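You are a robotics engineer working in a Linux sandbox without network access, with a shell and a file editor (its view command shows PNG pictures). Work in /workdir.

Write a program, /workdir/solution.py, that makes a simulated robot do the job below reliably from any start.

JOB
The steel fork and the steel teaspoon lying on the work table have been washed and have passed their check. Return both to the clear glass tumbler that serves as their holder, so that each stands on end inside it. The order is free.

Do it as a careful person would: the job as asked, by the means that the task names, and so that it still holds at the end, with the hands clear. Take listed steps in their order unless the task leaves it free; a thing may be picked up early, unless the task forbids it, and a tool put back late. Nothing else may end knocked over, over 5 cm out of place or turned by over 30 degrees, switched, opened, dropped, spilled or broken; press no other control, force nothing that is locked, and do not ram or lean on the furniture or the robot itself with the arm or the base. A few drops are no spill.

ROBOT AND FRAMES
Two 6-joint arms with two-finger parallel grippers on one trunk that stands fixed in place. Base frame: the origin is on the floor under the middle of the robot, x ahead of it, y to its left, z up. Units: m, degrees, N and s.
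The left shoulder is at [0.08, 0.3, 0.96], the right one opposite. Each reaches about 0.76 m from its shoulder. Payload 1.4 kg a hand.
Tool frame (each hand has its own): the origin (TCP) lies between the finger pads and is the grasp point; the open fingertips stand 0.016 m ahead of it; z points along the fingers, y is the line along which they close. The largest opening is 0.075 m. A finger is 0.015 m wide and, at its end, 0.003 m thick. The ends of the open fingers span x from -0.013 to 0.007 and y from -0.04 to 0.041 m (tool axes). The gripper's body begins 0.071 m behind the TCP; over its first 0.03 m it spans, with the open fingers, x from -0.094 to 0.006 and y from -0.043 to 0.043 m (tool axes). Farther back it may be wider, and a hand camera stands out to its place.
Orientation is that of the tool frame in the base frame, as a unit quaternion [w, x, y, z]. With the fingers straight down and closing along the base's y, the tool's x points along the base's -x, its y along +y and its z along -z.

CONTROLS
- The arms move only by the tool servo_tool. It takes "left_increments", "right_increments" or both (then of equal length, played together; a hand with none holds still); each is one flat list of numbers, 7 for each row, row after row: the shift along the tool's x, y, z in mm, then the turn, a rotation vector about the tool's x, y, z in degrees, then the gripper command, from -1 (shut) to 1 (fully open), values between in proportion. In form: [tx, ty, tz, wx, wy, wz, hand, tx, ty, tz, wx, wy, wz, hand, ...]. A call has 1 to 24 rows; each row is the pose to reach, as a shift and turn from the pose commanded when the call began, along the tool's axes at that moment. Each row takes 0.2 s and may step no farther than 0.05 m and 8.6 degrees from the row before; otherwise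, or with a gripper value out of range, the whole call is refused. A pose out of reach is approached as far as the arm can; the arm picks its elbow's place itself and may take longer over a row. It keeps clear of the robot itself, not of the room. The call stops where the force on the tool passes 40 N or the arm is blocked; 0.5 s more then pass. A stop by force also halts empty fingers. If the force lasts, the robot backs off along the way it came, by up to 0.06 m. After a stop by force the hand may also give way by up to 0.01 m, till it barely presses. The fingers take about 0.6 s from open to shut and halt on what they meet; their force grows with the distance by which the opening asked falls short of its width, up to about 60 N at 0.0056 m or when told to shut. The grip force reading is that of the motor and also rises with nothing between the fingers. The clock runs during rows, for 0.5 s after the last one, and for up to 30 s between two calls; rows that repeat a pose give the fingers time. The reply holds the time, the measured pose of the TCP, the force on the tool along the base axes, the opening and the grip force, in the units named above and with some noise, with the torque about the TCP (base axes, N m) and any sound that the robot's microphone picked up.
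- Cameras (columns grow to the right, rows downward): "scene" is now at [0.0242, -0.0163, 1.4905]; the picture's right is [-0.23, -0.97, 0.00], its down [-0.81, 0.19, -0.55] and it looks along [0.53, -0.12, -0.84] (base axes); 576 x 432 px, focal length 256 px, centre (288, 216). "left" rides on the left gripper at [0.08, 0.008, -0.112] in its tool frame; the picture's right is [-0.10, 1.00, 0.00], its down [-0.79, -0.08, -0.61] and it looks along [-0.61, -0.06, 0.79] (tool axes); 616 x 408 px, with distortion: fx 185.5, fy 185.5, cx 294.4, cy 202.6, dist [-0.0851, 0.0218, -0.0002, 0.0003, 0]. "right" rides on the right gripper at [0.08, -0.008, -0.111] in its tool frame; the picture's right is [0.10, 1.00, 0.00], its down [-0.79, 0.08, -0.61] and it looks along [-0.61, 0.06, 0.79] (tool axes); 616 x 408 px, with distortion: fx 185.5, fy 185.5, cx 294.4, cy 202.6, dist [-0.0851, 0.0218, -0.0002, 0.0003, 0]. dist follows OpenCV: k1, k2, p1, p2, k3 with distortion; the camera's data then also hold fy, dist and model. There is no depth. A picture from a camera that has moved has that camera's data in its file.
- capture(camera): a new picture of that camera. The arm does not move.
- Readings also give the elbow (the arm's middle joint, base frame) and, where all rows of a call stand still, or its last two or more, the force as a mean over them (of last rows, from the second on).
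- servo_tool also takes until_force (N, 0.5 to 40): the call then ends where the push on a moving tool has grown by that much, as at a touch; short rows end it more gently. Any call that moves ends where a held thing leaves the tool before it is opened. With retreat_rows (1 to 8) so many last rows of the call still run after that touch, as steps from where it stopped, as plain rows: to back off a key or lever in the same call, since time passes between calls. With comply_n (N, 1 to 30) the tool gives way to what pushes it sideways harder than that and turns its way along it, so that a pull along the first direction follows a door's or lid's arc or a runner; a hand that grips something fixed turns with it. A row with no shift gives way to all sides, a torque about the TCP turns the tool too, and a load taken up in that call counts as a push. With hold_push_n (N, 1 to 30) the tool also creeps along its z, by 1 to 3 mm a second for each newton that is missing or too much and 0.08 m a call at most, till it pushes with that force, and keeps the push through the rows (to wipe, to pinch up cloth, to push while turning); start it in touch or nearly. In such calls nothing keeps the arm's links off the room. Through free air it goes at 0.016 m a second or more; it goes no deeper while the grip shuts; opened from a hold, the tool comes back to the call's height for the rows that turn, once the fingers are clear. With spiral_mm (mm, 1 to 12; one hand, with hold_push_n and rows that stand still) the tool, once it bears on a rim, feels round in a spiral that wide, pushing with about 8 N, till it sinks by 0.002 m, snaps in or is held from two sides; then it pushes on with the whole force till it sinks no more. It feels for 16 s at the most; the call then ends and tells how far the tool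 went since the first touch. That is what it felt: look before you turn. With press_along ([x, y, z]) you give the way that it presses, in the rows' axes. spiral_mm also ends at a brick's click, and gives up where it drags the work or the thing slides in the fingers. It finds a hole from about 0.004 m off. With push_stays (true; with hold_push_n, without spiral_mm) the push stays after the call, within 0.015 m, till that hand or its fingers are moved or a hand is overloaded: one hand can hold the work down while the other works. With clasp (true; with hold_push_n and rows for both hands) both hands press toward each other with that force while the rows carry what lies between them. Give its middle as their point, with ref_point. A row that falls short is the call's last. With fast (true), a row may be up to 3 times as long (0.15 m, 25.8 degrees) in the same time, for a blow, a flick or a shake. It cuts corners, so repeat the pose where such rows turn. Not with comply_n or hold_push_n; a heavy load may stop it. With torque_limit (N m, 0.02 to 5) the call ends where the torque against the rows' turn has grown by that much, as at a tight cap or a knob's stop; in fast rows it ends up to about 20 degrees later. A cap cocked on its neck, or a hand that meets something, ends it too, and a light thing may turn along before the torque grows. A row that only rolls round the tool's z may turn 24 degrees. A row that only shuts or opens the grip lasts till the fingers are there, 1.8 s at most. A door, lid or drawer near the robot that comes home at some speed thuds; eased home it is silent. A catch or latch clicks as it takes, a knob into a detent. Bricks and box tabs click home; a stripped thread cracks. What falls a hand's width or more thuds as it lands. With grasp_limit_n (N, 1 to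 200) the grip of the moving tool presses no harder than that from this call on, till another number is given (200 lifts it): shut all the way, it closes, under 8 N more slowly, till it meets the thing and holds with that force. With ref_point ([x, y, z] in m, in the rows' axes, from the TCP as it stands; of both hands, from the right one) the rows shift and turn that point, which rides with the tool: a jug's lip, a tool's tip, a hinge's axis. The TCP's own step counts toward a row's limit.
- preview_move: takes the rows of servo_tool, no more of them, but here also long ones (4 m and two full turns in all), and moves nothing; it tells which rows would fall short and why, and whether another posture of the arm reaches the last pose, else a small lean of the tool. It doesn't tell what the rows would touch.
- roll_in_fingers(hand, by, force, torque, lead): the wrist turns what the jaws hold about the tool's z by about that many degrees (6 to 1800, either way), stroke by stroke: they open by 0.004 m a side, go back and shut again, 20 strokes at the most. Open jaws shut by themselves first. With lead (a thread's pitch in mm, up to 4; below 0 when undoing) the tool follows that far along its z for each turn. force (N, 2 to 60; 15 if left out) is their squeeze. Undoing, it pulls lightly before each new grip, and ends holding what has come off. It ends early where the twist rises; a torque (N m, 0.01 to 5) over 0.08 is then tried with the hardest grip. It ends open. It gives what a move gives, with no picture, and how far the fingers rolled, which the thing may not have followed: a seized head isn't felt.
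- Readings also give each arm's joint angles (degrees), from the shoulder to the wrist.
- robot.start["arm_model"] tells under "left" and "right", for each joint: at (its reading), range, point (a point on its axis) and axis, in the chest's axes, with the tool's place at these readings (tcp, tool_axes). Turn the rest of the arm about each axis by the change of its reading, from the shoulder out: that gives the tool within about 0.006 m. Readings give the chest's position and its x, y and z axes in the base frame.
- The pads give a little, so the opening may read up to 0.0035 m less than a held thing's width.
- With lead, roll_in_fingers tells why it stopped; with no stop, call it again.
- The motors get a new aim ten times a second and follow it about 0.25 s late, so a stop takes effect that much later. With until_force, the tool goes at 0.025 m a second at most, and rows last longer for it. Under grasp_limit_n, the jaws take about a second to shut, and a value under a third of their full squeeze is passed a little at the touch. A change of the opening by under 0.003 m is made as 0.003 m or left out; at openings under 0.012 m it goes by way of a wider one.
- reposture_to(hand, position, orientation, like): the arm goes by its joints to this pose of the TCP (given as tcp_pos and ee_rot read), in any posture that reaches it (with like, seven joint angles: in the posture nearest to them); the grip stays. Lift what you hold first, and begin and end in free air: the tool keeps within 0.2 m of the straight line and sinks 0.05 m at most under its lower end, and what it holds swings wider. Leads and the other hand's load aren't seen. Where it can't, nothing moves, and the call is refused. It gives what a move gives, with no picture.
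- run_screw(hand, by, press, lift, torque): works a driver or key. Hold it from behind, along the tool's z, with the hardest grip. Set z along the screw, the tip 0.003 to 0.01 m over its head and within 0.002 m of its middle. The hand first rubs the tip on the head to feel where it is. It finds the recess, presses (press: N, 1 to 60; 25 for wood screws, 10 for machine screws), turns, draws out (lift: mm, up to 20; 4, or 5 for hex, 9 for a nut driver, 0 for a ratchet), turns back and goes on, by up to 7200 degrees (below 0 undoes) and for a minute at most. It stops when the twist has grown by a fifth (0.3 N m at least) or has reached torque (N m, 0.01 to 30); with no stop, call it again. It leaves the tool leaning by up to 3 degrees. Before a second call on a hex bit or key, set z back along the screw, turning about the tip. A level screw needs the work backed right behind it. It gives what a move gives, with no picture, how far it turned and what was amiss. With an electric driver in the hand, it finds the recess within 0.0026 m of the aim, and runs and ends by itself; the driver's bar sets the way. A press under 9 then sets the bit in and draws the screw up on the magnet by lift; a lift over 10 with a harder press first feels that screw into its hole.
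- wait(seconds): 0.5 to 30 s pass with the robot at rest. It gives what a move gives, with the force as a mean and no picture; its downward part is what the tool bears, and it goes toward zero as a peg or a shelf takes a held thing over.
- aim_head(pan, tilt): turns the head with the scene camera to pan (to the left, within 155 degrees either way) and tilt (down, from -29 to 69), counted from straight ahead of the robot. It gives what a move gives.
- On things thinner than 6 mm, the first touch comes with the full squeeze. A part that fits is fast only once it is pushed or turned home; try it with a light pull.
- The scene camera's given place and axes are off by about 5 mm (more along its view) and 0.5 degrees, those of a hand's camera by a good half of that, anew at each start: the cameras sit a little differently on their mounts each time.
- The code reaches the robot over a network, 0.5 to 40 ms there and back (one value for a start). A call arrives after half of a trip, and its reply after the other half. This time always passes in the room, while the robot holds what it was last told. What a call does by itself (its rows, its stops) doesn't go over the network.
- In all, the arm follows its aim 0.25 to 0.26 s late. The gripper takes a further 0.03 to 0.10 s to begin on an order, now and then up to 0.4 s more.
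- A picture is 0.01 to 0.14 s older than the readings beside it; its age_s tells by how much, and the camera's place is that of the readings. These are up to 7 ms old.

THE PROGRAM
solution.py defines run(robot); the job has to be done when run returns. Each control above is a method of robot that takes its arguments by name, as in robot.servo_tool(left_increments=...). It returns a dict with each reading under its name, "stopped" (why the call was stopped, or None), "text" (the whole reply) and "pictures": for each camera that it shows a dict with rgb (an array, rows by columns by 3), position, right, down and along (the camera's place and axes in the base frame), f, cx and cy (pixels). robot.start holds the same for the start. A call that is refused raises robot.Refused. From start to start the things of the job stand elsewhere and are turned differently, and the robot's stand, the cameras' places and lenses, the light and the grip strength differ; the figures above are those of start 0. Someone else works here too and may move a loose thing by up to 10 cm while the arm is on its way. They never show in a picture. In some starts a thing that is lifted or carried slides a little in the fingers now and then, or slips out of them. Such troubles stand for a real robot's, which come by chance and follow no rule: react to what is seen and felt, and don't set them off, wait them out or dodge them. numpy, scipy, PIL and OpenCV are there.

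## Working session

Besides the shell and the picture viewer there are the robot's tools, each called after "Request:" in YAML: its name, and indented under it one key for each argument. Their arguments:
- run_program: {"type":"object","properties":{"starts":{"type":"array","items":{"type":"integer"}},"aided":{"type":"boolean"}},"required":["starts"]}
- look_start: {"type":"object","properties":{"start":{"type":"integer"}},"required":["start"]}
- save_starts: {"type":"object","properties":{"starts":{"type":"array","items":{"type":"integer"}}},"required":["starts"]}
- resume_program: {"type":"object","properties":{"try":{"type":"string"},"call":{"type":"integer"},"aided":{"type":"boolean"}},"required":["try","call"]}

Start 0 reads:
time: 0.0
left_tcp_pos: [0.3029, 0.2995, 0.8892]
left_ee_rot: [-0.006, 0.005, 1.0, 0.002]
left_wrist_force: [0.1, -0.6, -0.4]
left_ft_torque: [0.01, 0.01, 0.04]
left_width: 0.0751
left_finger_force: 0.0
left_joint angles: [0.3, 7.7, 0.0, 117.6, 55.4, 90.2, -0.3]
left_elbow: [0.115, 0.3002, 1.2221]
right_tcp_pos: [0.2992, -0.2444, 0.8844]
right_ee_rot: [0.001, 0.001, 1.0, 0.003]
right_wrist_force: [-0.2, -0.8, -0.1]
right_ft_torque: [0.0, -0.04, 0.02]
right_width: 0.0751
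right_finger_force: 0.1
right_joint angles: [10.9, 7.7, 0.0, 118.7, 53.5, 89.7, 11.0]
right_elbow: [0.1139, -0.2901, 1.222]
chest position: [0.0001, 0.0001, 0.9599]
chest axes: [[1.0, 0.0, 0.0], [0.0, 1.0, 0.0], [0.0, 0.0, 1.0]]
head pan, tilt: [-13.1, 56.8]
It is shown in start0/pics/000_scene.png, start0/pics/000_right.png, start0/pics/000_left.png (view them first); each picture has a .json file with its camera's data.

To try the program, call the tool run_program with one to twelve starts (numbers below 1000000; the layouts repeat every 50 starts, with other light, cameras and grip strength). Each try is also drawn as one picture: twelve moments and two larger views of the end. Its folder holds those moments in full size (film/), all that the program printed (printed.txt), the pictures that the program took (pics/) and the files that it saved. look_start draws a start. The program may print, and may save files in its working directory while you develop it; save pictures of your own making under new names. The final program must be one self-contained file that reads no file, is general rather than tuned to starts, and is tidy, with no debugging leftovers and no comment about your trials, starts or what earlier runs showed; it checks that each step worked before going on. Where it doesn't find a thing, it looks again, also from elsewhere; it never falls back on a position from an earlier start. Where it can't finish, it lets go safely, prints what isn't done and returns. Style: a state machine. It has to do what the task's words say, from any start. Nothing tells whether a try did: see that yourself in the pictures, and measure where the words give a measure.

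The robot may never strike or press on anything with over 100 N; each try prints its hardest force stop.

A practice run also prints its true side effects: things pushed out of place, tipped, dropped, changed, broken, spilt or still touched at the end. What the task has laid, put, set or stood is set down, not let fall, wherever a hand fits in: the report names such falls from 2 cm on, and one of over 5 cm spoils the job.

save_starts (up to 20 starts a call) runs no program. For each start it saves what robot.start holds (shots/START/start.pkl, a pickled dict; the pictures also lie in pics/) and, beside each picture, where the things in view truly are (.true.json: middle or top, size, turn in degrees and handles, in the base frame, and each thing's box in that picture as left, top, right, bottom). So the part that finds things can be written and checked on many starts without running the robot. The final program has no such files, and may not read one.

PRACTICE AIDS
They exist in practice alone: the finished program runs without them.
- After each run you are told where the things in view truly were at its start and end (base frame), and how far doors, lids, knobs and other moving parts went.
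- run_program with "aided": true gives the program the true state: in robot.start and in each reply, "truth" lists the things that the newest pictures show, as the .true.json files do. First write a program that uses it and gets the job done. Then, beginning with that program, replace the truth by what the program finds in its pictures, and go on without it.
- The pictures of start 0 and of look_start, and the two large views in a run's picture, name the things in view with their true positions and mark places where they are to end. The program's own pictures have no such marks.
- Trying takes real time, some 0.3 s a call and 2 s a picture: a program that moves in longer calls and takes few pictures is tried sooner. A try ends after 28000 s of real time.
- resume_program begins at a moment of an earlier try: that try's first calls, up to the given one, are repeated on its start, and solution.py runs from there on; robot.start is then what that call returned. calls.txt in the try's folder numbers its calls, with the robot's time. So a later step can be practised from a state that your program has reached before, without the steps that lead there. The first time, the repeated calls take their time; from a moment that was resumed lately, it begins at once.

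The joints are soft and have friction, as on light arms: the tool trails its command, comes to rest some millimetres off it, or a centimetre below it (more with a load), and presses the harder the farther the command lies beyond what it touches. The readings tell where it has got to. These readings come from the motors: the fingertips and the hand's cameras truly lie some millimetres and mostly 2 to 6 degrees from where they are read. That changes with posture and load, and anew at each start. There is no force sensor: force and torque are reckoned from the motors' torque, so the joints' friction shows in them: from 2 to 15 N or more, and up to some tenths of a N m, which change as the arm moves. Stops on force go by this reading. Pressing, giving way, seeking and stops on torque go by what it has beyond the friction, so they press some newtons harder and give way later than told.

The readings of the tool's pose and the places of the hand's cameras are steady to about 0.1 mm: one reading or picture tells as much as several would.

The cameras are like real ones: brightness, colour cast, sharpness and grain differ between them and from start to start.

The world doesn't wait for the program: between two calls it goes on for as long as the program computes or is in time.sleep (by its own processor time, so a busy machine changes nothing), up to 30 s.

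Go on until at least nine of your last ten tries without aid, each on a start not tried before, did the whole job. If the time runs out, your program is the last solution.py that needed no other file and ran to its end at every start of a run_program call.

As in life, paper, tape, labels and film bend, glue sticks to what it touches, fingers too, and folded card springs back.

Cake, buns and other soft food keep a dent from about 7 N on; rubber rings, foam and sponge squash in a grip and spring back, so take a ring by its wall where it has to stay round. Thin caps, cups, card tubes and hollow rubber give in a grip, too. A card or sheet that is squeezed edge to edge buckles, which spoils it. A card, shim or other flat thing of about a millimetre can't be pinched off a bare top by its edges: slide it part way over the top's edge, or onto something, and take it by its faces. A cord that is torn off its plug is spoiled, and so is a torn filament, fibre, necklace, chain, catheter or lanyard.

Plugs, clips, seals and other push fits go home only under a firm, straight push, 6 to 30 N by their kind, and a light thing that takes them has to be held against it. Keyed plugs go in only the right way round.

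```bash
cd /workdir; ls -laR . | head -50; cat start0/pics/*.json; python3 -c "import cv2, scipy, numpy, sys; print(cv2.__version__, scipy.__version__, numpy.__version__, sys.version)"; nproc; free -g
```

```text
.:
total 16
drwxr-xr-x  4 agent agent 4096 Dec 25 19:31 .
drwxr-xr-x 22 root  root  4096 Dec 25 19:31 ..
drwxr-xr-x  2 agent agent 4096 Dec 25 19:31 pics
drwxr-xr-x  3 agent agent 4096 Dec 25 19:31 start0

./pics:
total 8
drwxr-xr-x 2 agent agent 4096 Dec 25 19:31 .
drwxr-xr-x 4 agent agent 4096 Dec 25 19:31 ..

./start0:
total 12
drwxr-xr-x 3 agent agent 4096 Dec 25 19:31 .
drwxr-xr-x 4 agent agent 4096 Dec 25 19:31 ..
drwxr-xr-x 2 agent agent 4096 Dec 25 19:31 pics

./start0/pics:
total 1040
drwxr-xr-x 2 agent agent   4096 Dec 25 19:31 .
drwxr-xr-x 3 agent agent   4096 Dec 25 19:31 ..
-rw-r--r-- 1 agent agent    278 Jan  1  1970 000_left.json
-rw-r--r-- 1 agent agent 323032 Jan  1  1970 000_left.png
-rw-r--r-- 1 agent agent    277 Jan  1  1970 000_right.json
-rw-r--r-- 1 agent agent 333678 Jan  1  1970 000_right.png
-rw-r--r-- 1 agent agent    199 Jan  1  1970 000_scene.json
-rw-r--r-- 1 agent agent 381793 Jan  1  1970 000_scene.png
{"position": [0.2251, 0.3075, 1.0013], "right": [0.1081, 0.9941, 0.0022], "down": [0.7936, -0.0875, 0.6021], "along": [0.5988, -0.0634, -0.7984], "f": 185.5, "cx": 294.4, "cy": 202.6, "fy": 185.5, "dist": [-0.0851, 0.0218, -0.0002, 0.0003, 0], "model": "radial", "age_s": 0.018}{"position": [0.2196, -0.2518, 0.9959], "right": [-0.0954, 0.9955, 0.0047], "down": [0.7861, 0.0724, 0.6138], "along": [0.6106, 0.0622, -0.7894], "f": 185.5, "cx": 294.4, "cy": 202.6, "fy": 185.5, "dist": [-0.0851, 0.0218, -0.0002, 0.0003, 0], "model": "radial", "age_s": 0.02}{"position": [0.0242, -0.0163, 1.4905], "right": [-0.2263, -0.9741, 0.0], "down": [-0.815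, 0.1894, -0.5476], "along": [0.5334, -0.1239, -0.8367], "f": 255.5, "cx": 288.0, "cy": 216.0, "age_s": 0.039}4.12.0 1.16.1 2.3.5 3.13.15 (main, Aug  5 2026, 12:25:43) [GCC 15.3.0]
2
               total        used        free      shared  buff/cache   available
Mem:               3           0           3           0           0           3
Swap:              0           0           0
```

View /workdir/start0/pics/000_scene.png

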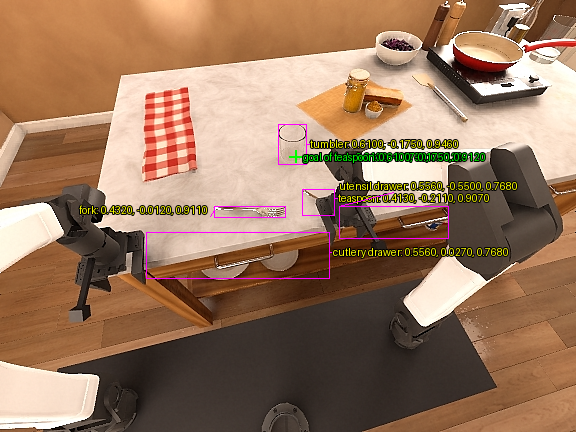

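View /workdir/start0/pics/000_right.png

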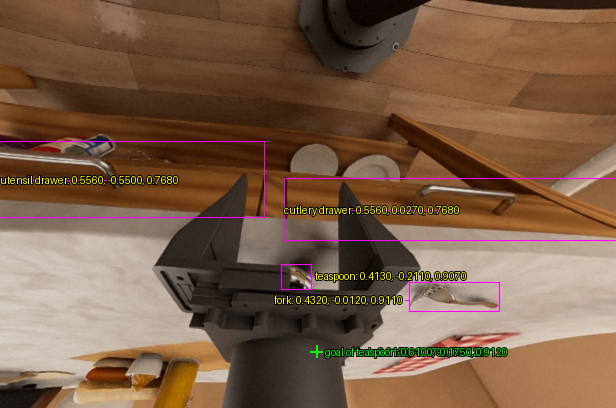

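View /workdir/start0/pics/000_left.png

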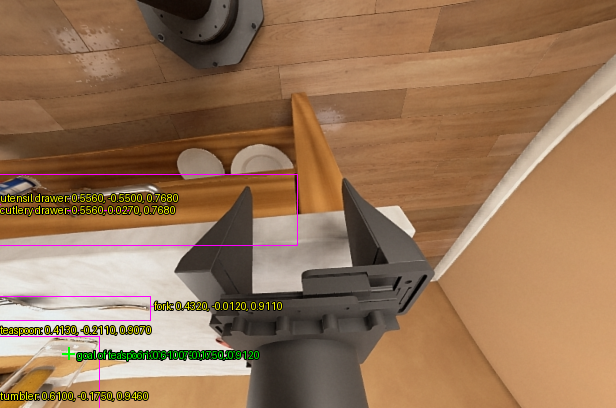

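Request:
save_starts:
  starts: [0,1,2,3,4,5,6,7,8,9,10,11,12,13,14,15,16,17,18,19]

```text
shots/0: start.pkl, pics/000_scene.true.json, pics/000_right.true.json, pics/000_left.true.json
shots/1: start.pkl, pics/000_scene.true.json, pics/000_right.true.json, pics/000_left.true.json
shots/2: start.pkl, pics/000_scene.true.json, pics/000_right.true.json, pics/000_left.true.json
shots/3: start.pkl, pics/000_scene.true.json, pics/000_right.true.json, pics/000_left.true.json
shots/4: start.pkl, pics/000_scene.true.json, pics/000_right.true.json, pics/000_left.true.json
shots/5: start.pkl, pics/000_scene.true.json, pics/000_right.true.json, pics/000_left.true.json
shots/6: start.pkl, pics/000_scene.true.json, pics/000_right.true.json, pics/000_left.true.json
shots/7: start.pkl, pics/000_scene.true.json, pics/000_right.true.json, pics/000_left.true.json
shots/8: start.pkl, pics/000_scene.true.json, pics/000_right.true.json, pics/000_left.true.json
shots/9: start.pkl, pics/000_scene.true.json, pics/000_right.true.json, pics/000_left.true.json
shots/10: start.pkl, pics/000_scene.true.json, pics/000_right.true.json, pics/000_left.true.json
shots/11: start.pkl, pics/000_scene.true.json, pics/000_right.true.json, pics/000_left.true.json
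shots/12: start.pkl, pics/000_scene.true.json, pics/000_right.true.json, pics/000_left.true.json
shots/13: start.pkl, pics/000_scene.true.json, pics/000_right.true.json, pics/000_left.true.json
shots/14: start.pkl, pics/000_scene.true.json, pics/000_right.true.json, pics/000_left.true.json
shots/15: start.pkl, pics/000_scene.true.json, pics/000_right.true.json, pics/000_left.true.json
shots/16: start.pkl, pics/000_scene.true.json, pics/000_right.true.json, pics/000_left.true.json
shots/17: start.pkl, pics/000_scene.true.json, pics/000_right.true.json, pics/000_left.true.json
shots/18: start.pkl, pics/000_scene.true.json, pics/000_right.true.json, pics/000_left.true.json
shots/19: start.pkl, pics/000_scene.true.json, pics/000_right.true.json, pics/000_left.true.json
```

```bash
cd /workdir; ls -R shots | head -40; cat shots/0/pics/*scene*.true.json; python3 -c "
import pickle
d=pickle.load(open('shots/0/start.pkl','rb'))
for k,v in d.items():
    if k=='pictures':
        for c,p in v.items(): print(c,{a:(b if a!='rgb' else b.shape) for a,b in p.items()})
    else: print(k,':',v)
"
```

```text
shots:
0
1
10
11
12
13
14
15
16
17
18
19
2
3
4
5
6
7
8
9

shots/0:
pics
start.pkl

shots/0/pics:
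000_left.json
000_left.png
000_left.true.json
000_right.json
000_right.png
000_right.true.json
000_scene.json
000_scene.png
000_scene.true.json

shots/1:
pics
start.pkl
{"time_s": 0.0, "things": [{"name": "fork", "centre": [0.432, -0.012, 0.911], "size": [0.195, 0.025, 0.022], "yaw": -110.0, "tilt": 0, "foot_top_z": [0.9, 0.922], "handles": [[0.441, 0.014, 0.907]], "box": [214, 206, 285, 217]}, {"name": "tumbler", "top": [0.61, -0.175, 0.912], "size": [0.049, 0.049], "yaw": 93.0}, {"name": "teaspoon", "centre": [0.413, -0.211, 0.907], "size": [0.14, 0.029, 0.014], "yaw": -147.0, "tilt": 0, "foot_top_z": [0.9, 0.914], "handles": [[0.429, -0.2, 0.907]], "box": [302, 189, 334, 215]}, {"name": "tumbler", "centre": [0.61, -0.175, 0.946], "size": [0.08, 0.078, 0.092], "yaw": 93.0, "tilt": 0, "foot_top_z": [0.9, 0.992], "box": [278, 124, 306, 164]}, {"name": "cutlery drawer", "centre": [0.556, 0.027, 0.768], "handles": [[0.336, 0.027, 0.793]], "moves": "slides", "axis": [-1.0, 0.0, 0.0], "now": 0.0, "shut_open": [0.0, 0.34], "box": [146, 232, 329, 278]}, {"name": "utensil drawer", "centre": [0.556, -0.55, 0.768], "handles": [[0.336, -0.55, 0.793]], "moves": "slides", "axis": [-1.0, 0.0, 0.0], "now": 0.0, "shut_open": [0.0, 0.34], "box": [339, 206, 448, 238]}]}stopped : None
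text : time: 0.0
left_tcp_pos: [0.3029, 0.2995, 0.8892]
left_ee_rot: [-0.006, 0.005, 1.0, 0.002]
left_wrist_force: [0.1, -0.6, -0.4]
left_ft_torque: [0.01, 0.01, 0.04]
left_width: 0.0751
left_finger_force: 0.0
left_joint angles: [0.3, 7.7, 0.0, 117.6, 55.4, 90.2, -0.3]
left_elbow: [0.115, 0.3002, 1.2221]
right_tcp_pos: [0.2992, -0.2444, 0.8844]
right_ee_rot: [0.001, 0.001, 1.0, 0.003]
right_wrist_force: [-0.2, -0.8, -0.1]
right_ft_torque: [0.0, -0.04, 0.02]
right_width: 0.0751
right_finger_force: 0.1
right_joint angles: [10.9, 7.7, 0.0, 118.7, 53.5, 89.7, 11.0]
right_elbow: [0.1139, -0.2901, 1.222]
chest position: [0.0001, 0.0001, 0.9599]
chest axes: [[1.0, 0.0, 0.0], [0.0, 1.0, 0.0], [0.0, 0.0, 1.0]]
head pan, tilt: [-13.1, 56.8]
time : 0.0
left_tcp_pos : [0.3029, 0.2995, 0.8892]
left_ee_rot : [-0.006, 0.005, 1.0, 0.002]
left_wrist_force : [0.1, -0.6, -0.4]
left_ft_torque : [0.01, 0.01, 0.04]
left_width : 0.0751
left_finger_force : 0.0
left_joint angles : [0.3, 7.7, 0.0, 117.6, 55.4, 90.2, -0.3]
left_elbow : [0.115, 0.3002, 1.2221]
right_tcp_pos : [0.2992, -0.2444, 0.8844]
right_ee_rot : [0.001, 0.001, 1.0, 0.003]
right_wrist_force : [-0.2, -0.8, -0.1]
right_ft_torque : [0.0, -0.04, 0.02]
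right_width : 0.0751
right_finger_force : 0.1
right_joint angles : [10.9, 7.7, 0.0, 118.7, 53.5, 89.7, 11.0]
right_elbow : [0.1139, -0.2901, 1.222]
chest position : [0.0001, 0.0001, 0.9599]
chest axes : [[1.0, 0.0, 0.0], [0.0, 1.0, 0.0], [0.0, 0.0, 1.0]]
head pan, tilt : [-13.1, 56.8]
scene {'position': array([ 0.0242, -0.0163,  1.4905]), 'right': array([-0.2263, -0.9741,  0.    ]), 'down': array([-0.815 ,  0.1894, -0.5476]), 'along': array([ 0.5334, -0.1239, -0.8367]), 'f': 255.5, 'cx': 288.0, 'cy': 216.0, 'age_s': 0.039, 'rgb': (432, 576, 3)}
right {'position': array([ 0.2196, -0.2518,  0.9959]), 'right': array([-0.0954,  0.9955,  0.0047]), 'down': array([0.7861, 0.0724, 0.6138]), 'along': array([ 0.6106,  0.0622, -0.7894]), 'f': 185.5, 'cx': 294.4, 'cy': 202.6, 'fy': 185.5, 'dist': array([-0.0851,  0.0218, -0.0002,  0.0003,  0.    ]), 'model': 'radial', 'age_s': 0.02, 'rgb': (408, 616, 3)}
left {'position': array([0.2251, 0.3075, 1.0013]), 'right': array([0.1081, 0.9941, 0.0022]), 'down': array([ 0.7936, -0.0875,  0.6021]), 'along': array([ 0.5988, -0.0634, -0.7984]), 'f': 185.5, 'cx': 294.4, 'cy': 202.6, 'fy': 185.5, 'dist': array([-0.0851,  0.0218, -0.0002,  0.0003,  0.    ]), 'model': 'radial', 'age_s': 0.018, 'rgb': (408, 616, 3)}
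arm_model : {'left': {'at': [0.29, 7.67, 0.0, 117.63, 55.41, 90.23, -0.26], 'range': [[-148.0, 173.0], [-88.0, 118.0], [0.0, 0.0], [2.0, 175.0], [-88.0, 88.0], [2.0, 178.0], [-118.0, 118.0]], 'point': [[0.06, 0.3, -0.0409], [0.08, 0.2999, 0.0], [0.08, 0.2999, 0.0], [0.1152, 0.2997, 0.2616], [0.3499, 0.2985, 0.169], [0.3884, 0.2983, 0.0946], [0.3485, 0.2987, 0.0597]], 'axis': [[0.0, 0.0, -1.0], [0.0051, 1.0, 0.0], [0.0, 0.0, 0.0], [0.0051, 1.0, 0.0], [0.0051, 1.0, 0.0], [0.9999, -0.0051, -0.0124], [0.0124, -0.0041, 0.9999]], 'slides': [False, False, False, False, False, False, False], 'tcp': [0.3029, 0.2996, -0.0707], 'tool_axes': [[-0.9999, 0.0097, 0.0124], [0.0097, 0.9999, 0.004], [-0.0124, 0.0041, -0.9999]]}, 'right': {'at': [10.91, 7.65, 0.0, 118.7, 53.48, 89.7, 10.99], 'range': [[-148.0, 173.0], [-88.0, 118.0], [0.0, 0.0], [2.0, 175.0], [-88.0, 88.0], [2.0, 178.0], [-118.0, 118.0]], 'point': [[0.06, -0.3, -0.0409], [0.0796, -0.2962, 0.0], [0.0796, -0.2962, 0.0], [0.1142, -0.2895, 0.2616], [0.3428, -0.2455, 0.1647], [0.3818, -0.238, 0.0909], [0.3431, -0.2453, 0.0554]], 'axis': [[0.0, 0.0, 1.0], [-0.1892, 0.9819, 0.0], [0.0, 0.0, 0.0], [-0.1892, 0.9819, 0.0], [-0.1892, 0.9819, 0.0], [-0.9819, -0.1892, -0.0029], [0.0018, 0.0056, -1.0]], 'slides': [False, False, False, False, False, False, False], 'tcp': [0.2993, -0.2445, -0.0756], 'tool_axes': [[-1.0, 0.0014, -0.0018], [0.0014, 1.0, 0.0056], [0.0018, 0.0056, -1.0]]}}
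```

Request:
save_starts:
  starts: [20,21,22,23,24,25,26,27,28,29,30,31,32,33,34,35,36,37,38,39]

```text
shots/20: start.pkl, pics/000_scene.true.json, pics/000_right.true.json, pics/000_left.true.json
shots/21: start.pkl, pics/000_scene.true.json, pics/000_right.true.json, pics/000_left.true.json
shots/22: start.pkl, pics/000_scene.true.json, pics/000_right.true.json, pics/000_left.true.json
shots/23: start.pkl, pics/000_scene.true.json, pics/000_right.true.json, pics/000_left.true.json
shots/24: start.pkl, pics/000_scene.true.json, pics/000_right.true.json, pics/000_left.true.json
shots/25: start.pkl, pics/000_scene.true.json, pics/000_right.true.json, pics/000_left.true.json
shots/26: start.pkl, pics/000_scene.true.json, pics/000_right.true.json, pics/000_left.true.json
shots/27: start.pkl, pics/000_scene.true.json, pics/000_right.true.json, pics/000_left.true.json
shots/28: start.pkl, pics/000_scene.true.json, pics/000_right.true.json, pics/000_left.true.json
shots/29: start.pkl, pics/000_scene.true.json, pics/000_right.true.json, pics/000_left.true.json
shots/30: start.pkl, pics/000_scene.true.json, pics/000_right.true.json, pics/000_left.true.json
shots/31: start.pkl, pics/000_scene.true.json, pics/000_right.true.json, pics/000_left.true.json
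shots/32: start.pkl, pics/000_scene.true.json, pics/000_right.true.json, pics/000_left.true.json
shots/33: start.pkl, pics/000_scene.true.json, pics/000_right.true.json, pics/000_left.true.json
shots/34: start.pkl, pics/000_scene.true.json, pics/000_right.true.json, pics/000_left.true.json
shots/35: start.pkl, pics/000_scene.true.json, pics/000_right.true.json, pics/000_left.true.json
shots/36: start.pkl, pics/000_scene.true.json, pics/000_right.true.json, pics/000_left.true.json
shots/37: start.pkl, pics/000_scene.true.json, pics/000_right.true.json, pics/000_left.true.json
shots/38: start.pkl, pics/000_scene.true.json, pics/000_right.true.json, pics/000_left.true.json
shots/39: start.pkl, pics/000_scene.true.json, pics/000_right.true.json, pics/000_left.true.json
```

```bash
cd /workdir; mkdir -p dev; cat > dev/summ.py <<'E'
import json,pickle,numpy as np,glob,os
from PIL import Image, ImageDraw
ss=sorted(int(s) for s in os.listdir('shots'))
for s in ss:
    d=pickle.load(open(f'shots/{s}/start.pkl','rb'))
    T={}
    for c in ['scene','left','right']:
        for t in json.load(open(f'shots/{s}/pics/000_{c}.true.json'))['things']:
            if 'centre' in t: T[t['name']]=t
    print(s,[ (n,T[n]['centre'],T[n].get('yaw'),T[n]['size']) for n in ['fork','teaspoon','tumbler'] if n in T], T['tumbler']['foot_top_z'],d['head pan, tilt'],d['chest position'],d['left_tcp_pos'],d['right_tcp_pos'], [n for n in T if n not in ['fork','teaspoon','tumbler','cutlery drawer','utensil drawer']])
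for k in range(0,len(ss),12):
    im=Image.new('RGB',(576*4,432*3))
    for i,s in enumerate(ss[k:k+12]):
        d=pickle.load(open(f'shots/{s}/start.pkl','rb'))
        a=Image.fromarray(d['pictures']['scene']['rgb']); ImageDraw.Draw(a).text((5,5),str(s),fill=(0,255,0))
        im.paste(a,(i%4*576,i//4*432))
    im.save(f'dev/sheet{k//12}.png')
E
python3 dev/summ.py
```

```text
0 [('fork', [0.432, -0.012, 0.911], -110.0, [0.195, 0.025, 0.022]), ('teaspoon', [0.413, -0.211, 0.907], -147.0, [0.14, 0.029, 0.014]), ('tumbler', [0.61, -0.175, 0.946], 93.0, [0.08, 0.078, 0.092])] [0.9, 0.992] [-13.1, 56.8] [0.0001, 0.0001, 0.9599] [0.3029, 0.2995, 0.8892] [0.2992, -0.2444, 0.8844] []Traceback (most recent call last):
  File "/workdir/dev/summ.py", line 10, in <module>
    print(s,[ (n,T[n]['centre'],T[n].get('yaw'),T[n]['size']) for n in ['fork','teaspoon','tumbler'] if n in T], T['tumbler']['foot_top_z'],d['head pan, tilt'],d['chest position'],d['left_tcp_pos'],d['right_tcp_pos'], [n for n in T if n not in ['fork','teaspoon','tumbler','cutlery drawer','utensil drawer']])
                                                                                                                 ~^^^^^^^^^^^
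KeyError: 'tumbler'
```

Request:
save_starts:
  starts: [40,41,42,43,44,45,46,47,48,49]

```text
shots/40: start.pkl, pics/000_scene.true.json, pics/000_right.true.json, pics/000_left.true.json
shots/41: start.pkl, pics/000_scene.true.json, pics/000_right.true.json, pics/000_left.true.json
shots/42: start.pkl, pics/000_scene.true.json, pics/000_right.true.json, pics/000_left.true.json
shots/43: start.pkl, pics/000_scene.true.json, pics/000_right.true.json, pics/000_left.true.json
shots/44: start.pkl, pics/000_scene.true.json, pics/000_right.true.json, pics/000_left.true.json
shots/45: start.pkl, pics/000_scene.true.json, pics/000_right.true.json, pics/000_left.true.json
shots/46: start.pkl, pics/000_scene.true.json, pics/000_right.true.json, pics/000_left.true.json
shots/47: start.pkl, pics/000_scene.true.json, pics/000_right.true.json, pics/000_left.true.json
shots/48: start.pkl, pics/000_scene.true.json, pics/000_right.true.json, pics/000_left.true.json
shots/49: start.pkl, pics/000_scene.true.json, pics/000_right.true.json, pics/000_left.true.json
```

```bash
cd /workdir; sed -i "s/T\['tumbler'\]\['foot_top_z'\]/[T[n]['foot_top_z'][0] for n in ['fork','teaspoon','tumbler'] if n in T][:1]/" dev/summ.py; python3 dev/summ.py
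```

```text
0 [('fork', [0.432, -0.012, 0.911], -110.0, [0.195, 0.025, 0.022]), ('teaspoon', [0.413, -0.211, 0.907], -147.0, [0.14, 0.029, 0.014]), ('tumbler', [0.61, -0.175, 0.946], 93.0, [0.08, 0.078, 0.092])] [0.9] [-13.1, 56.8] [0.0001, 0.0001, 0.9599] [0.3029, 0.2995, 0.8892] [0.2992, -0.2444, 0.8844] []
1 [('fork', [0.469, 0.033, 0.911], 19.0, [0.195, 0.025, 0.022]), ('teaspoon', [0.408, -0.141, 0.907], -43.0, [0.14, 0.029, 0.014])] [0.9] [-6.4, 45.5] [0.0003, 0.0001, 0.96] [0.3003, 0.2459, 0.8846] [0.2967, -0.247, 0.8843] []
2 [('fork', [0.482, 0.266, 0.911], -75.0, [0.195, 0.025, 0.022]), ('teaspoon', [0.374, -0.078, 0.907], 108.0, [0.14, 0.029, 0.014]), ('tumbler', [0.543, -0.05, 0.946], 87.0, [0.08, 0.078, 0.092])] [0.9] [1.7, 55.4] [-0.0, -0.0002, 0.96] [0.3075, 0.3001, 1.0322] [0.2369, -0.4632, 1.0345] []
3 [('fork', [0.376, 0.123, 0.911], -70.0, [0.195, 0.025, 0.022]), ('teaspoon', [0.544, -0.052, 0.907], 111.0, [0.14, 0.029, 0.014])] [0.9] [9.1, 54.0] [0.0001, 0.0, 0.9599] [0.3156, 0.2987, 1.0327] [0.2362, -0.4602, 1.0339] []
4 [('fork', [0.45, 0.186, 0.911], -55.0, [0.195, 0.025, 0.022]), ('teaspoon', [0.488, -0.129, 0.907], -84.0, [0.14, 0.029, 0.014]), ('tumbler', [0.606, 0.1, 0.946], -65.0, [0.08, 0.078, 0.092])] [0.9] [17.5, 45.1] [-0.0001, -0.0, 0.9601] [0.3062, 0.2977, 1.0327] [0.2375, -0.4614, 1.0339] []
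5 [('fork', [0.444, 0.033, 0.911], -49.0, [0.195, 0.025, 0.022]), ('teaspoon', [0.471, -0.188, 0.907], -170.0, [0.14, 0.029, 0.014])] [0.9] [-10.7, 59.4] [-0.0001, -0.0001, 0.9599] [0.305, 0.2987, 1.0328] [0.2376, -0.4618, 1.0344] []
6 [('fork', [0.342, 0.126, 0.911], -129.0, [0.195, 0.025, 0.022]), ('teaspoon', [0.4, -0.217, 0.907], 83.0, [0.14, 0.029, 0.014])] [0.9] [-1.8, 49.4] [-0.0001, -0.0, 0.9599] [0.3061, 0.3013, 1.0333] [0.2368, -0.4634, 1.0343] []
7 [('fork', [0.524, 0.22, 0.911], -121.0, [0.195, 0.025, 0.022]), ('teaspoon', [0.573, -0.238, 0.907], -71.0, [0.14, 0.029, 0.014])] [0.9] [-2.1, 47.3] [0.0001, -0.0002, 0.9598] [0.3973, 0.2997, 0.8857] [0.3986, -0.2999, 0.8847] []
8 [('fork', [0.496, 0.142, 0.911], 66.0, [0.195, 0.025, 0.022]), ('teaspoon', [0.532, -0.141, 0.907], -55.0, [0.14, 0.029, 0.014])] [0.9] [-13.2, 47.2] [-0.0001, -0.0001, 0.9599] [0.2998, 0.2458, 0.8848] [0.2964, -0.246, 0.8844] []
9 [('fork', [0.49, 0.082, 0.911], 87.0, [0.195, 0.025, 0.022]), ('teaspoon', [0.554, -0.089, 0.907], 154.0, [0.14, 0.029, 0.014])] [0.9] [16.5, 47.2] [0.0002, -0.0, 0.9601] [0.306, 0.302, 0.8848] [0.3063, -0.3017, 0.8846] []
10 [('fork', [0.497, 0.114, 0.911], 37.0, [0.195, 0.025, 0.022]), ('teaspoon', [0.499, -0.169, 0.907], 97.0, [0.14, 0.029, 0.014]), ('tumbler', [0.698, 0.114, 0.946], -107.0, [0.08, 0.078, 0.092])] [0.9] [8.5, 54.2] [-0.0001, 0.0001, 0.96] [0.305, 0.3004, 1.0331] [0.2367, -0.4629, 1.0347] []
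11 [('fork', [0.459, 0.101, 0.911], -6.0, [0.195, 0.025, 0.022]), ('teaspoon', [0.398, -0.055, 0.907], 159.0, [0.14, 0.029, 0.014]), ('tumbler', [0.572, -0.036, 0.946], 112.0, [0.08, 0.078, 0.092])] [0.9] [-3.3, 61.2] [-0.0, -0.0002, 0.9599] [0.3056, 0.3004, 1.033] [0.2379, -0.4613, 1.034] []
12 [('fork', [0.488, 0.146, 0.911], -159.0, [0.195, 0.025, 0.022]), ('teaspoon', [0.509, -0.023, 0.907], 127.0, [0.14, 0.029, 0.014])] [0.9] [21.7, 52.2] [-0.0001, -0.0001, 0.96] [0.2997, 0.2439, 0.8845] [0.2993, -0.2455, 0.8842] []
13 [('fork', [0.411, 0.077, 0.911], -120.0, [0.195, 0.025, 0.022]), ('teaspoon', [0.525, 0.004, 0.907], -84.0, [0.14, 0.029, 0.014]), ('tumbler', [0.614, 0.146, 0.946], -104.0, [0.08, 0.078, 0.092])] [0.9] [-3.1, 44.7] [-0.0001, 0.0, 0.96] [0.3044, 0.3, 1.0324] [0.237, -0.463, 1.0348] []
14 [('fork', [0.35, 0.243, 0.911], 51.0, [0.195, 0.025, 0.022]), ('teaspoon', [0.466, -0.073, 0.907], -141.0, [0.14, 0.029, 0.014]), ('tumbler', [0.549, 0.105, 0.946], 172.0, [0.08, 0.078, 0.092])] [0.9] [6.2, 62.1] [-0.0001, 0.0001, 0.96] [0.308, 0.3002, 1.0317] [0.2385, -0.4612, 1.0347] []
15 [('fork', [0.427, 0.056, 0.911], -72.0, [0.195, 0.025, 0.022]), ('teaspoon', [0.595, -0.109, 0.907], 42.0, [0.14, 0.029, 0.014])] [0.9] [-18.3, 54.8] [-0.0, 0.0, 0.9599] [0.3001, 0.2445, 0.8872] [0.3015, -0.2441, 0.8857] []
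16 [('fork', [0.494, 0.064, 0.911], 140.0, [0.195, 0.025, 0.022]), ('teaspoon', [0.438, -0.217, 0.907], 113.0, [0.14, 0.029, 0.014]), ('tumbler', [0.733, -0.176, 0.946], 101.0, [0.08, 0.078, 0.092])] [0.9] [9.3, 53.7] [0.0, -0.0001, 0.9599] [0.3073, 0.3004, 0.8842] [0.3063, -0.3, 0.8841] []
17 [('fork', [0.451, 0.126, 0.911], 48.0, [0.195, 0.025, 0.022]), ('teaspoon', [0.458, -0.1, 0.907], 61.0, [0.14, 0.029, 0.014])] [0.9] [-9.6, 41.2] [-0.0001, -0.0001, 0.9601] [0.3062, 0.3024, 1.0321] [0.236, -0.4596, 1.0338] []
18 [('fork', [0.59, 0.122, 0.911], 13.0, [0.195, 0.025, 0.022]), ('teaspoon', [0.576, -0.116, 0.907], -16.0, [0.14, 0.029, 0.014])] [0.9] [7.5, 55.2] [-0.0001, -0.0, 0.96] [0.2996, 0.2456, 0.8842] [0.3006, -0.2461, 0.8845] []
19 [('fork', [0.352, 0.159, 0.911], 92.0, [0.195, 0.025, 0.022]), ('teaspoon', [0.437, -0.23, 0.907], -144.0, [0.14, 0.029, 0.014]), ('tumbler', [0.554, 0.038, 0.946], -55.0, [0.08, 0.078, 0.092])] [0.9] [-11.1, 52.8] [-0.0001, 0.0002, 0.96] [0.3067, 0.3021, 1.0334] [0.2406, -0.4658, 1.0343] []
20 [('fork', [0.611, 0.333, 0.911], -76.0, [0.195, 0.025, 0.022]), ('teaspoon', [0.466, -0.061, 0.907], 0.0, [0.14, 0.029, 0.014]), ('tumbler', [0.662, -0.044, 0.946], 98.0, [0.08, 0.078, 0.092])] [0.9] [10.8, 56.0] [0.0002, 0.0001, 0.96] [0.3068, 0.2996, 0.8853] [0.3074, -0.2977, 0.8847] []
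21 [('fork', [0.386, 0.151, 0.911], 138.0, [0.195, 0.025, 0.022]), ('teaspoon', [0.416, -0.069, 0.907], -82.0, [0.14, 0.029, 0.014])] [0.9] [4.4, 59.2] [-0.0001, 0.0002, 0.96] [0.3034, 0.2978, 1.0318] [0.2352, -0.4605, 1.0338] []
22 [('fork', [0.489, 0.14, 0.911], 57.0, [0.195, 0.025, 0.022]), ('teaspoon', [0.532, -0.255, 0.907], 83.0, [0.14, 0.029, 0.014])] [0.9] [-13.6, 58.7] [-0.0002, -0.0001, 0.9599] [0.2992, 0.2463, 0.884] [0.2999, -0.2461, 0.8842] []
23 [('fork', [0.415, 0.218, 0.911], -91.0, [0.195, 0.025, 0.022]), ('teaspoon', [0.402, -0.137, 0.907], 140.0, [0.14, 0.029, 0.014])] [0.9] [6.1, 53.5] [0.0002, 0.0001, 0.96] [0.3058, 0.3, 1.0328] [0.2369, -0.462, 1.0339] []
24 [('fork', [0.474, 0.24, 0.911], -117.0, [0.195, 0.025, 0.022]), ('teaspoon', [0.581, -0.108, 0.907], 15.0, [0.14, 0.029, 0.014])] [0.9] [6.1, 39.2] [-0.0001, -0.0002, 0.9601] [0.3062, 0.3, 0.8847] [0.3068, -0.3026, 0.8848] []
25 [('fork', [0.413, 0.244, 0.911], 142.0, [0.195, 0.025, 0.022]), ('teaspoon', [0.327, -0.149, 0.907], -79.0, [0.14, 0.029, 0.014])] [0.9] [13.9, 52.7] [0.0001, -0.0001, 0.96] [0.3066, 0.3024, 1.0333] [0.2369, -0.4632, 1.0346] []
26 [('fork', [0.382, 0.09, 0.911], 41.0, [0.195, 0.025, 0.022]), ('teaspoon', [0.347, -0.104, 0.907], -90.0, [0.14, 0.029, 0.014]), ('tumbler', [0.585, 0.145, 0.946], 121.0, [0.08, 0.078, 0.092])] [0.9] [11.4, 59.7] [0.0001, -0.0, 0.9601] [0.3067, 0.3003, 1.0329] [0.2377, -0.4619, 1.0341] []
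27 [('fork', [0.434, 0.225, 0.911], -167.0, [0.195, 0.025, 0.022]), ('teaspoon', [0.479, -0.144, 0.907], 124.0, [0.14, 0.029, 0.014])] [0.9] [6.4, 52.5] [-0.0001, 0.0, 0.96] [0.3096, 0.3019, 1.0325] [0.2377, -0.4605, 1.0335] []
28 [('fork', [0.489, -0.1, 0.911], -86.0, [0.195, 0.025, 0.022]), ('teaspoon', [0.449, -0.286, 0.907], -177.0, [0.14, 0.029, 0.014])] [0.9] [-18.7, 47.3] [-0.0, -0.0002, 0.9601] [0.3069, 0.2979, 0.8844] [0.3033, -0.2999, 0.8841] []
29 [('fork', [0.492, 0.087, 0.911], -124.0, [0.195, 0.025, 0.022]), ('teaspoon', [0.446, -0.126, 0.907], -144.0, [0.14, 0.029, 0.014]), ('tumbler', [0.706, -0.109, 0.946], -27.0, [0.08, 0.078, 0.092])] [0.9] [11.5, 51.6] [-0.0001, -0.0001, 0.9601] [0.3057, 0.3028, 0.8842] [0.3063, -0.2993, 0.8841] []
30 [('fork', [0.505, 0.142, 0.911], -67.0, [0.195, 0.025, 0.022]), ('teaspoon', [0.525, -0.099, 0.907], 116.0, [0.14, 0.029, 0.014])] [0.9] [5.2, 41.1] [-0.0, 0.0001, 0.96] [0.3057, 0.2988, 0.8848] [0.3058, -0.3022, 0.8844] []
31 [('fork', [0.517, 0.141, 0.911], -75.0, [0.195, 0.025, 0.022]), ('teaspoon', [0.59, -0.081, 0.907], -131.0, [0.14, 0.029, 0.014])] [0.9] [7.2, 52.2] [0.0001, 0.0002, 0.96] [0.305, 0.3021, 0.8847] [0.3029, -0.3028, 0.8843] []
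32 [('fork', [0.507, 0.239, 0.911], -71.0, [0.195, 0.025, 0.022]), ('teaspoon', [0.473, -0.008, 0.907], -147.0, [0.14, 0.029, 0.014])] [0.9] [-1.5, 46.7] [-0.0, -0.0, 0.96] [0.3057, 0.3025, 1.0329] [0.2369, -0.4626, 1.0346] []
33 [('fork', [0.563, 0.193, 0.911], -102.0, [0.195, 0.025, 0.022]), ('teaspoon', [0.459, -0.237, 0.907], -157.0, [0.14, 0.029, 0.014])] [0.9] [-0.4, 51.7] [0.0003, -0.0001, 0.9598] [0.2978, 0.2466, 0.8866] [0.3004, -0.2462, 0.8846] []
34 [('fork', [0.495, 0.324, 0.911], 125.0, [0.195, 0.025, 0.022]), ('teaspoon', [0.427, -0.006, 0.907], -74.0, [0.14, 0.029, 0.014])] [0.9] [19.1, 53.4] [0.0002, 0.0, 0.9602] [0.2533, 0.5889, 0.8886] [0.2996, -0.2443, 0.8846] []
35 [('fork', [0.429, 0.15, 0.911], -2.0, [0.195, 0.025, 0.022]), ('teaspoon', [0.468, -0.189, 0.907], -68.0, [0.14, 0.029, 0.014])] [0.9] [9.5, 44.4] [-0.0002, -0.0002, 0.9601] [0.306, 0.3008, 1.0329] [0.2349, -0.4606, 1.0339] []
36 [('fork', [0.535, 0.141, 0.911], 45.0, [0.195, 0.025, 0.022]), ('teaspoon', [0.588, -0.132, 0.907], -31.0, [0.14, 0.029, 0.014])] [0.9] [16.7, 35.8] [-0.0, -0.0001, 0.96] [0.3066, 0.2997, 0.8846] [0.3082, -0.2996, 0.8838] []
37 [('fork', [0.472, 0.105, 0.911], -147.0, [0.195, 0.025, 0.022]), ('teaspoon', [0.506, -0.157, 0.907], -127.0, [0.14, 0.029, 0.014]), ('tumbler', [0.704, 0.077, 0.946], -132.0, [0.08, 0.078, 0.092])] [0.9] [16.4, 57.0] [-0.0001, 0.0, 0.9601] [0.2992, 0.2459, 0.8849] [0.299, -0.2466, 0.8843] []
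38 [('fork', [0.387, 0.127, 0.911], -155.0, [0.195, 0.025, 0.022]), ('teaspoon', [0.492, -0.23, 0.907], -147.0, [0.14, 0.029, 0.014]), ('tumbler', [0.643, 0.026, 0.946], 174.0, [0.08, 0.078, 0.092])] [0.9] [7.1, 57.2] [-0.0, 0.0, 0.9599] [0.3067, 0.2981, 1.0319] [0.2362, -0.463, 1.034] []
39 [('fork', [0.392, 0.235, 0.911], -4.0, [0.195, 0.025, 0.022]), ('teaspoon', [0.475, -0.201, 0.907], 161.0, [0.14, 0.029, 0.014]), ('tumbler', [0.616, 0.095, 0.946], -21.0, [0.08, 0.078, 0.092])] [0.9] [9.8, 54.1] [0.0, -0.0001, 0.96] [0.3033, 0.3001, 1.0325] [0.2365, -0.4633, 1.0345] []
40 [('fork', [0.441, 0.306, 0.911], 3.0, [0.195, 0.025, 0.022]), ('teaspoon', [0.629, 0.044, 0.907], -79.0, [0.14, 0.029, 0.014])] [0.9] [14.2, 50.3] [-0.0001, -0.0001, 0.9601] [0.2523, 0.5896, 0.8882] [0.3006, -0.2437, 0.8847] []
41 [('fork', [0.444, 0.152, 0.911], 119.0, [0.195, 0.025, 0.022]), ('teaspoon', [0.436, -0.135, 0.907], 42.0, [0.14, 0.029, 0.014])] [0.9] [2.1, 40.9] [-0.0, -0.0001, 0.9601] [0.3003, 0.2458, 0.8849] [0.2999, -0.2465, 0.8844] []
42 [('fork', [0.443, 0.058, 0.911], 118.0, [0.195, 0.025, 0.022]), ('teaspoon', [0.476, -0.101, 0.907], -8.0, [0.14, 0.029, 0.014])] [0.9] [-6.5, 50.7] [0.0001, 0.0, 0.96] [0.3057, 0.3025, 1.033] [0.2366, -0.4621, 1.034] []
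43 [('fork', [0.528, 0.266, 0.911], 49.0, [0.195, 0.025, 0.022]), ('teaspoon', [0.501, -0.237, 0.907], -63.0, [0.14, 0.029, 0.014]), ('tumbler', [0.683, -0.057, 0.946], 101.0, [0.08, 0.078, 0.092])] [0.9] [8.4, 56.2] [0.0001, -0.0002, 0.9598] [0.3351, 0.5238, 0.8877] [0.2991, -0.2462, 0.8842] []
44 [('fork', [0.451, 0.158, 0.911], 117.0, [0.195, 0.025, 0.022]), ('teaspoon', [0.519, -0.178, 0.907], 29.0, [0.14, 0.029, 0.014])] [0.9] [-1.4, 50.5] [-0.0, -0.0001, 0.9602] [0.2974, 0.2462, 0.885] [0.3002, -0.2456, 0.8844] []
45 [('fork', [0.491, 0.109, 0.911], 59.0, [0.195, 0.025, 0.022]), ('teaspoon', [0.347, -0.111, 0.907], -162.0, [0.14, 0.029, 0.014])] [0.9] [7.5, 60.8] [0.0, -0.0001, 0.9601] [0.3045, 0.2981, 1.0331] [0.2371, -0.4628, 1.0344] []
46 [('fork', [0.426, 0.204, 0.911], 151.0, [0.195, 0.025, 0.022]), ('teaspoon', [0.542, -0.152, 0.907], -150.0, [0.14, 0.029, 0.014]), ('tumbler', [0.696, -0.045, 0.946], -13.0, [0.08, 0.078, 0.092])] [0.9] [-1.7, 47.7] [0.0, -0.0001, 0.9599] [0.2993, 0.2466, 0.8848] [0.3002, -0.2444, 0.8846] []
47 [('fork', [0.486, 0.065, 0.911], -159.0, [0.195, 0.025, 0.022]), ('teaspoon', [0.593, -0.069, 0.907], -165.0, [0.14, 0.029, 0.014])] [0.9] [17.0, 44.3] [0.0, -0.0001, 0.96] [0.3063, 0.3007, 1.033] [0.2373, -0.4626, 1.0345] []
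48 [('fork', [0.482, 0.06, 0.911], 135.0, [0.195, 0.025, 0.022]), ('teaspoon', [0.555, -0.105, 0.907], 3.0, [0.14, 0.029, 0.014])] [0.9] [19.8, 45.3] [0.0, 0.0001, 0.9601] [0.2994, 0.2464, 0.8844] [0.2994, -0.2463, 0.8844] []
49 [('fork', [0.524, 0.333, 0.911], 21.0, [0.195, 0.025, 0.022]), ('teaspoon', [0.466, -0.174, 0.907], -39.0, [0.14, 0.029, 0.014]), ('tumbler', [0.588, 0.108, 0.946], -94.0, [0.08, 0.078, 0.092])] [0.9] [16.6, 57.1] [0.0001, 0.0001, 0.96] [0.3083, 0.3007, 0.8854] [0.3075, -0.3004, 0.8841] []
```

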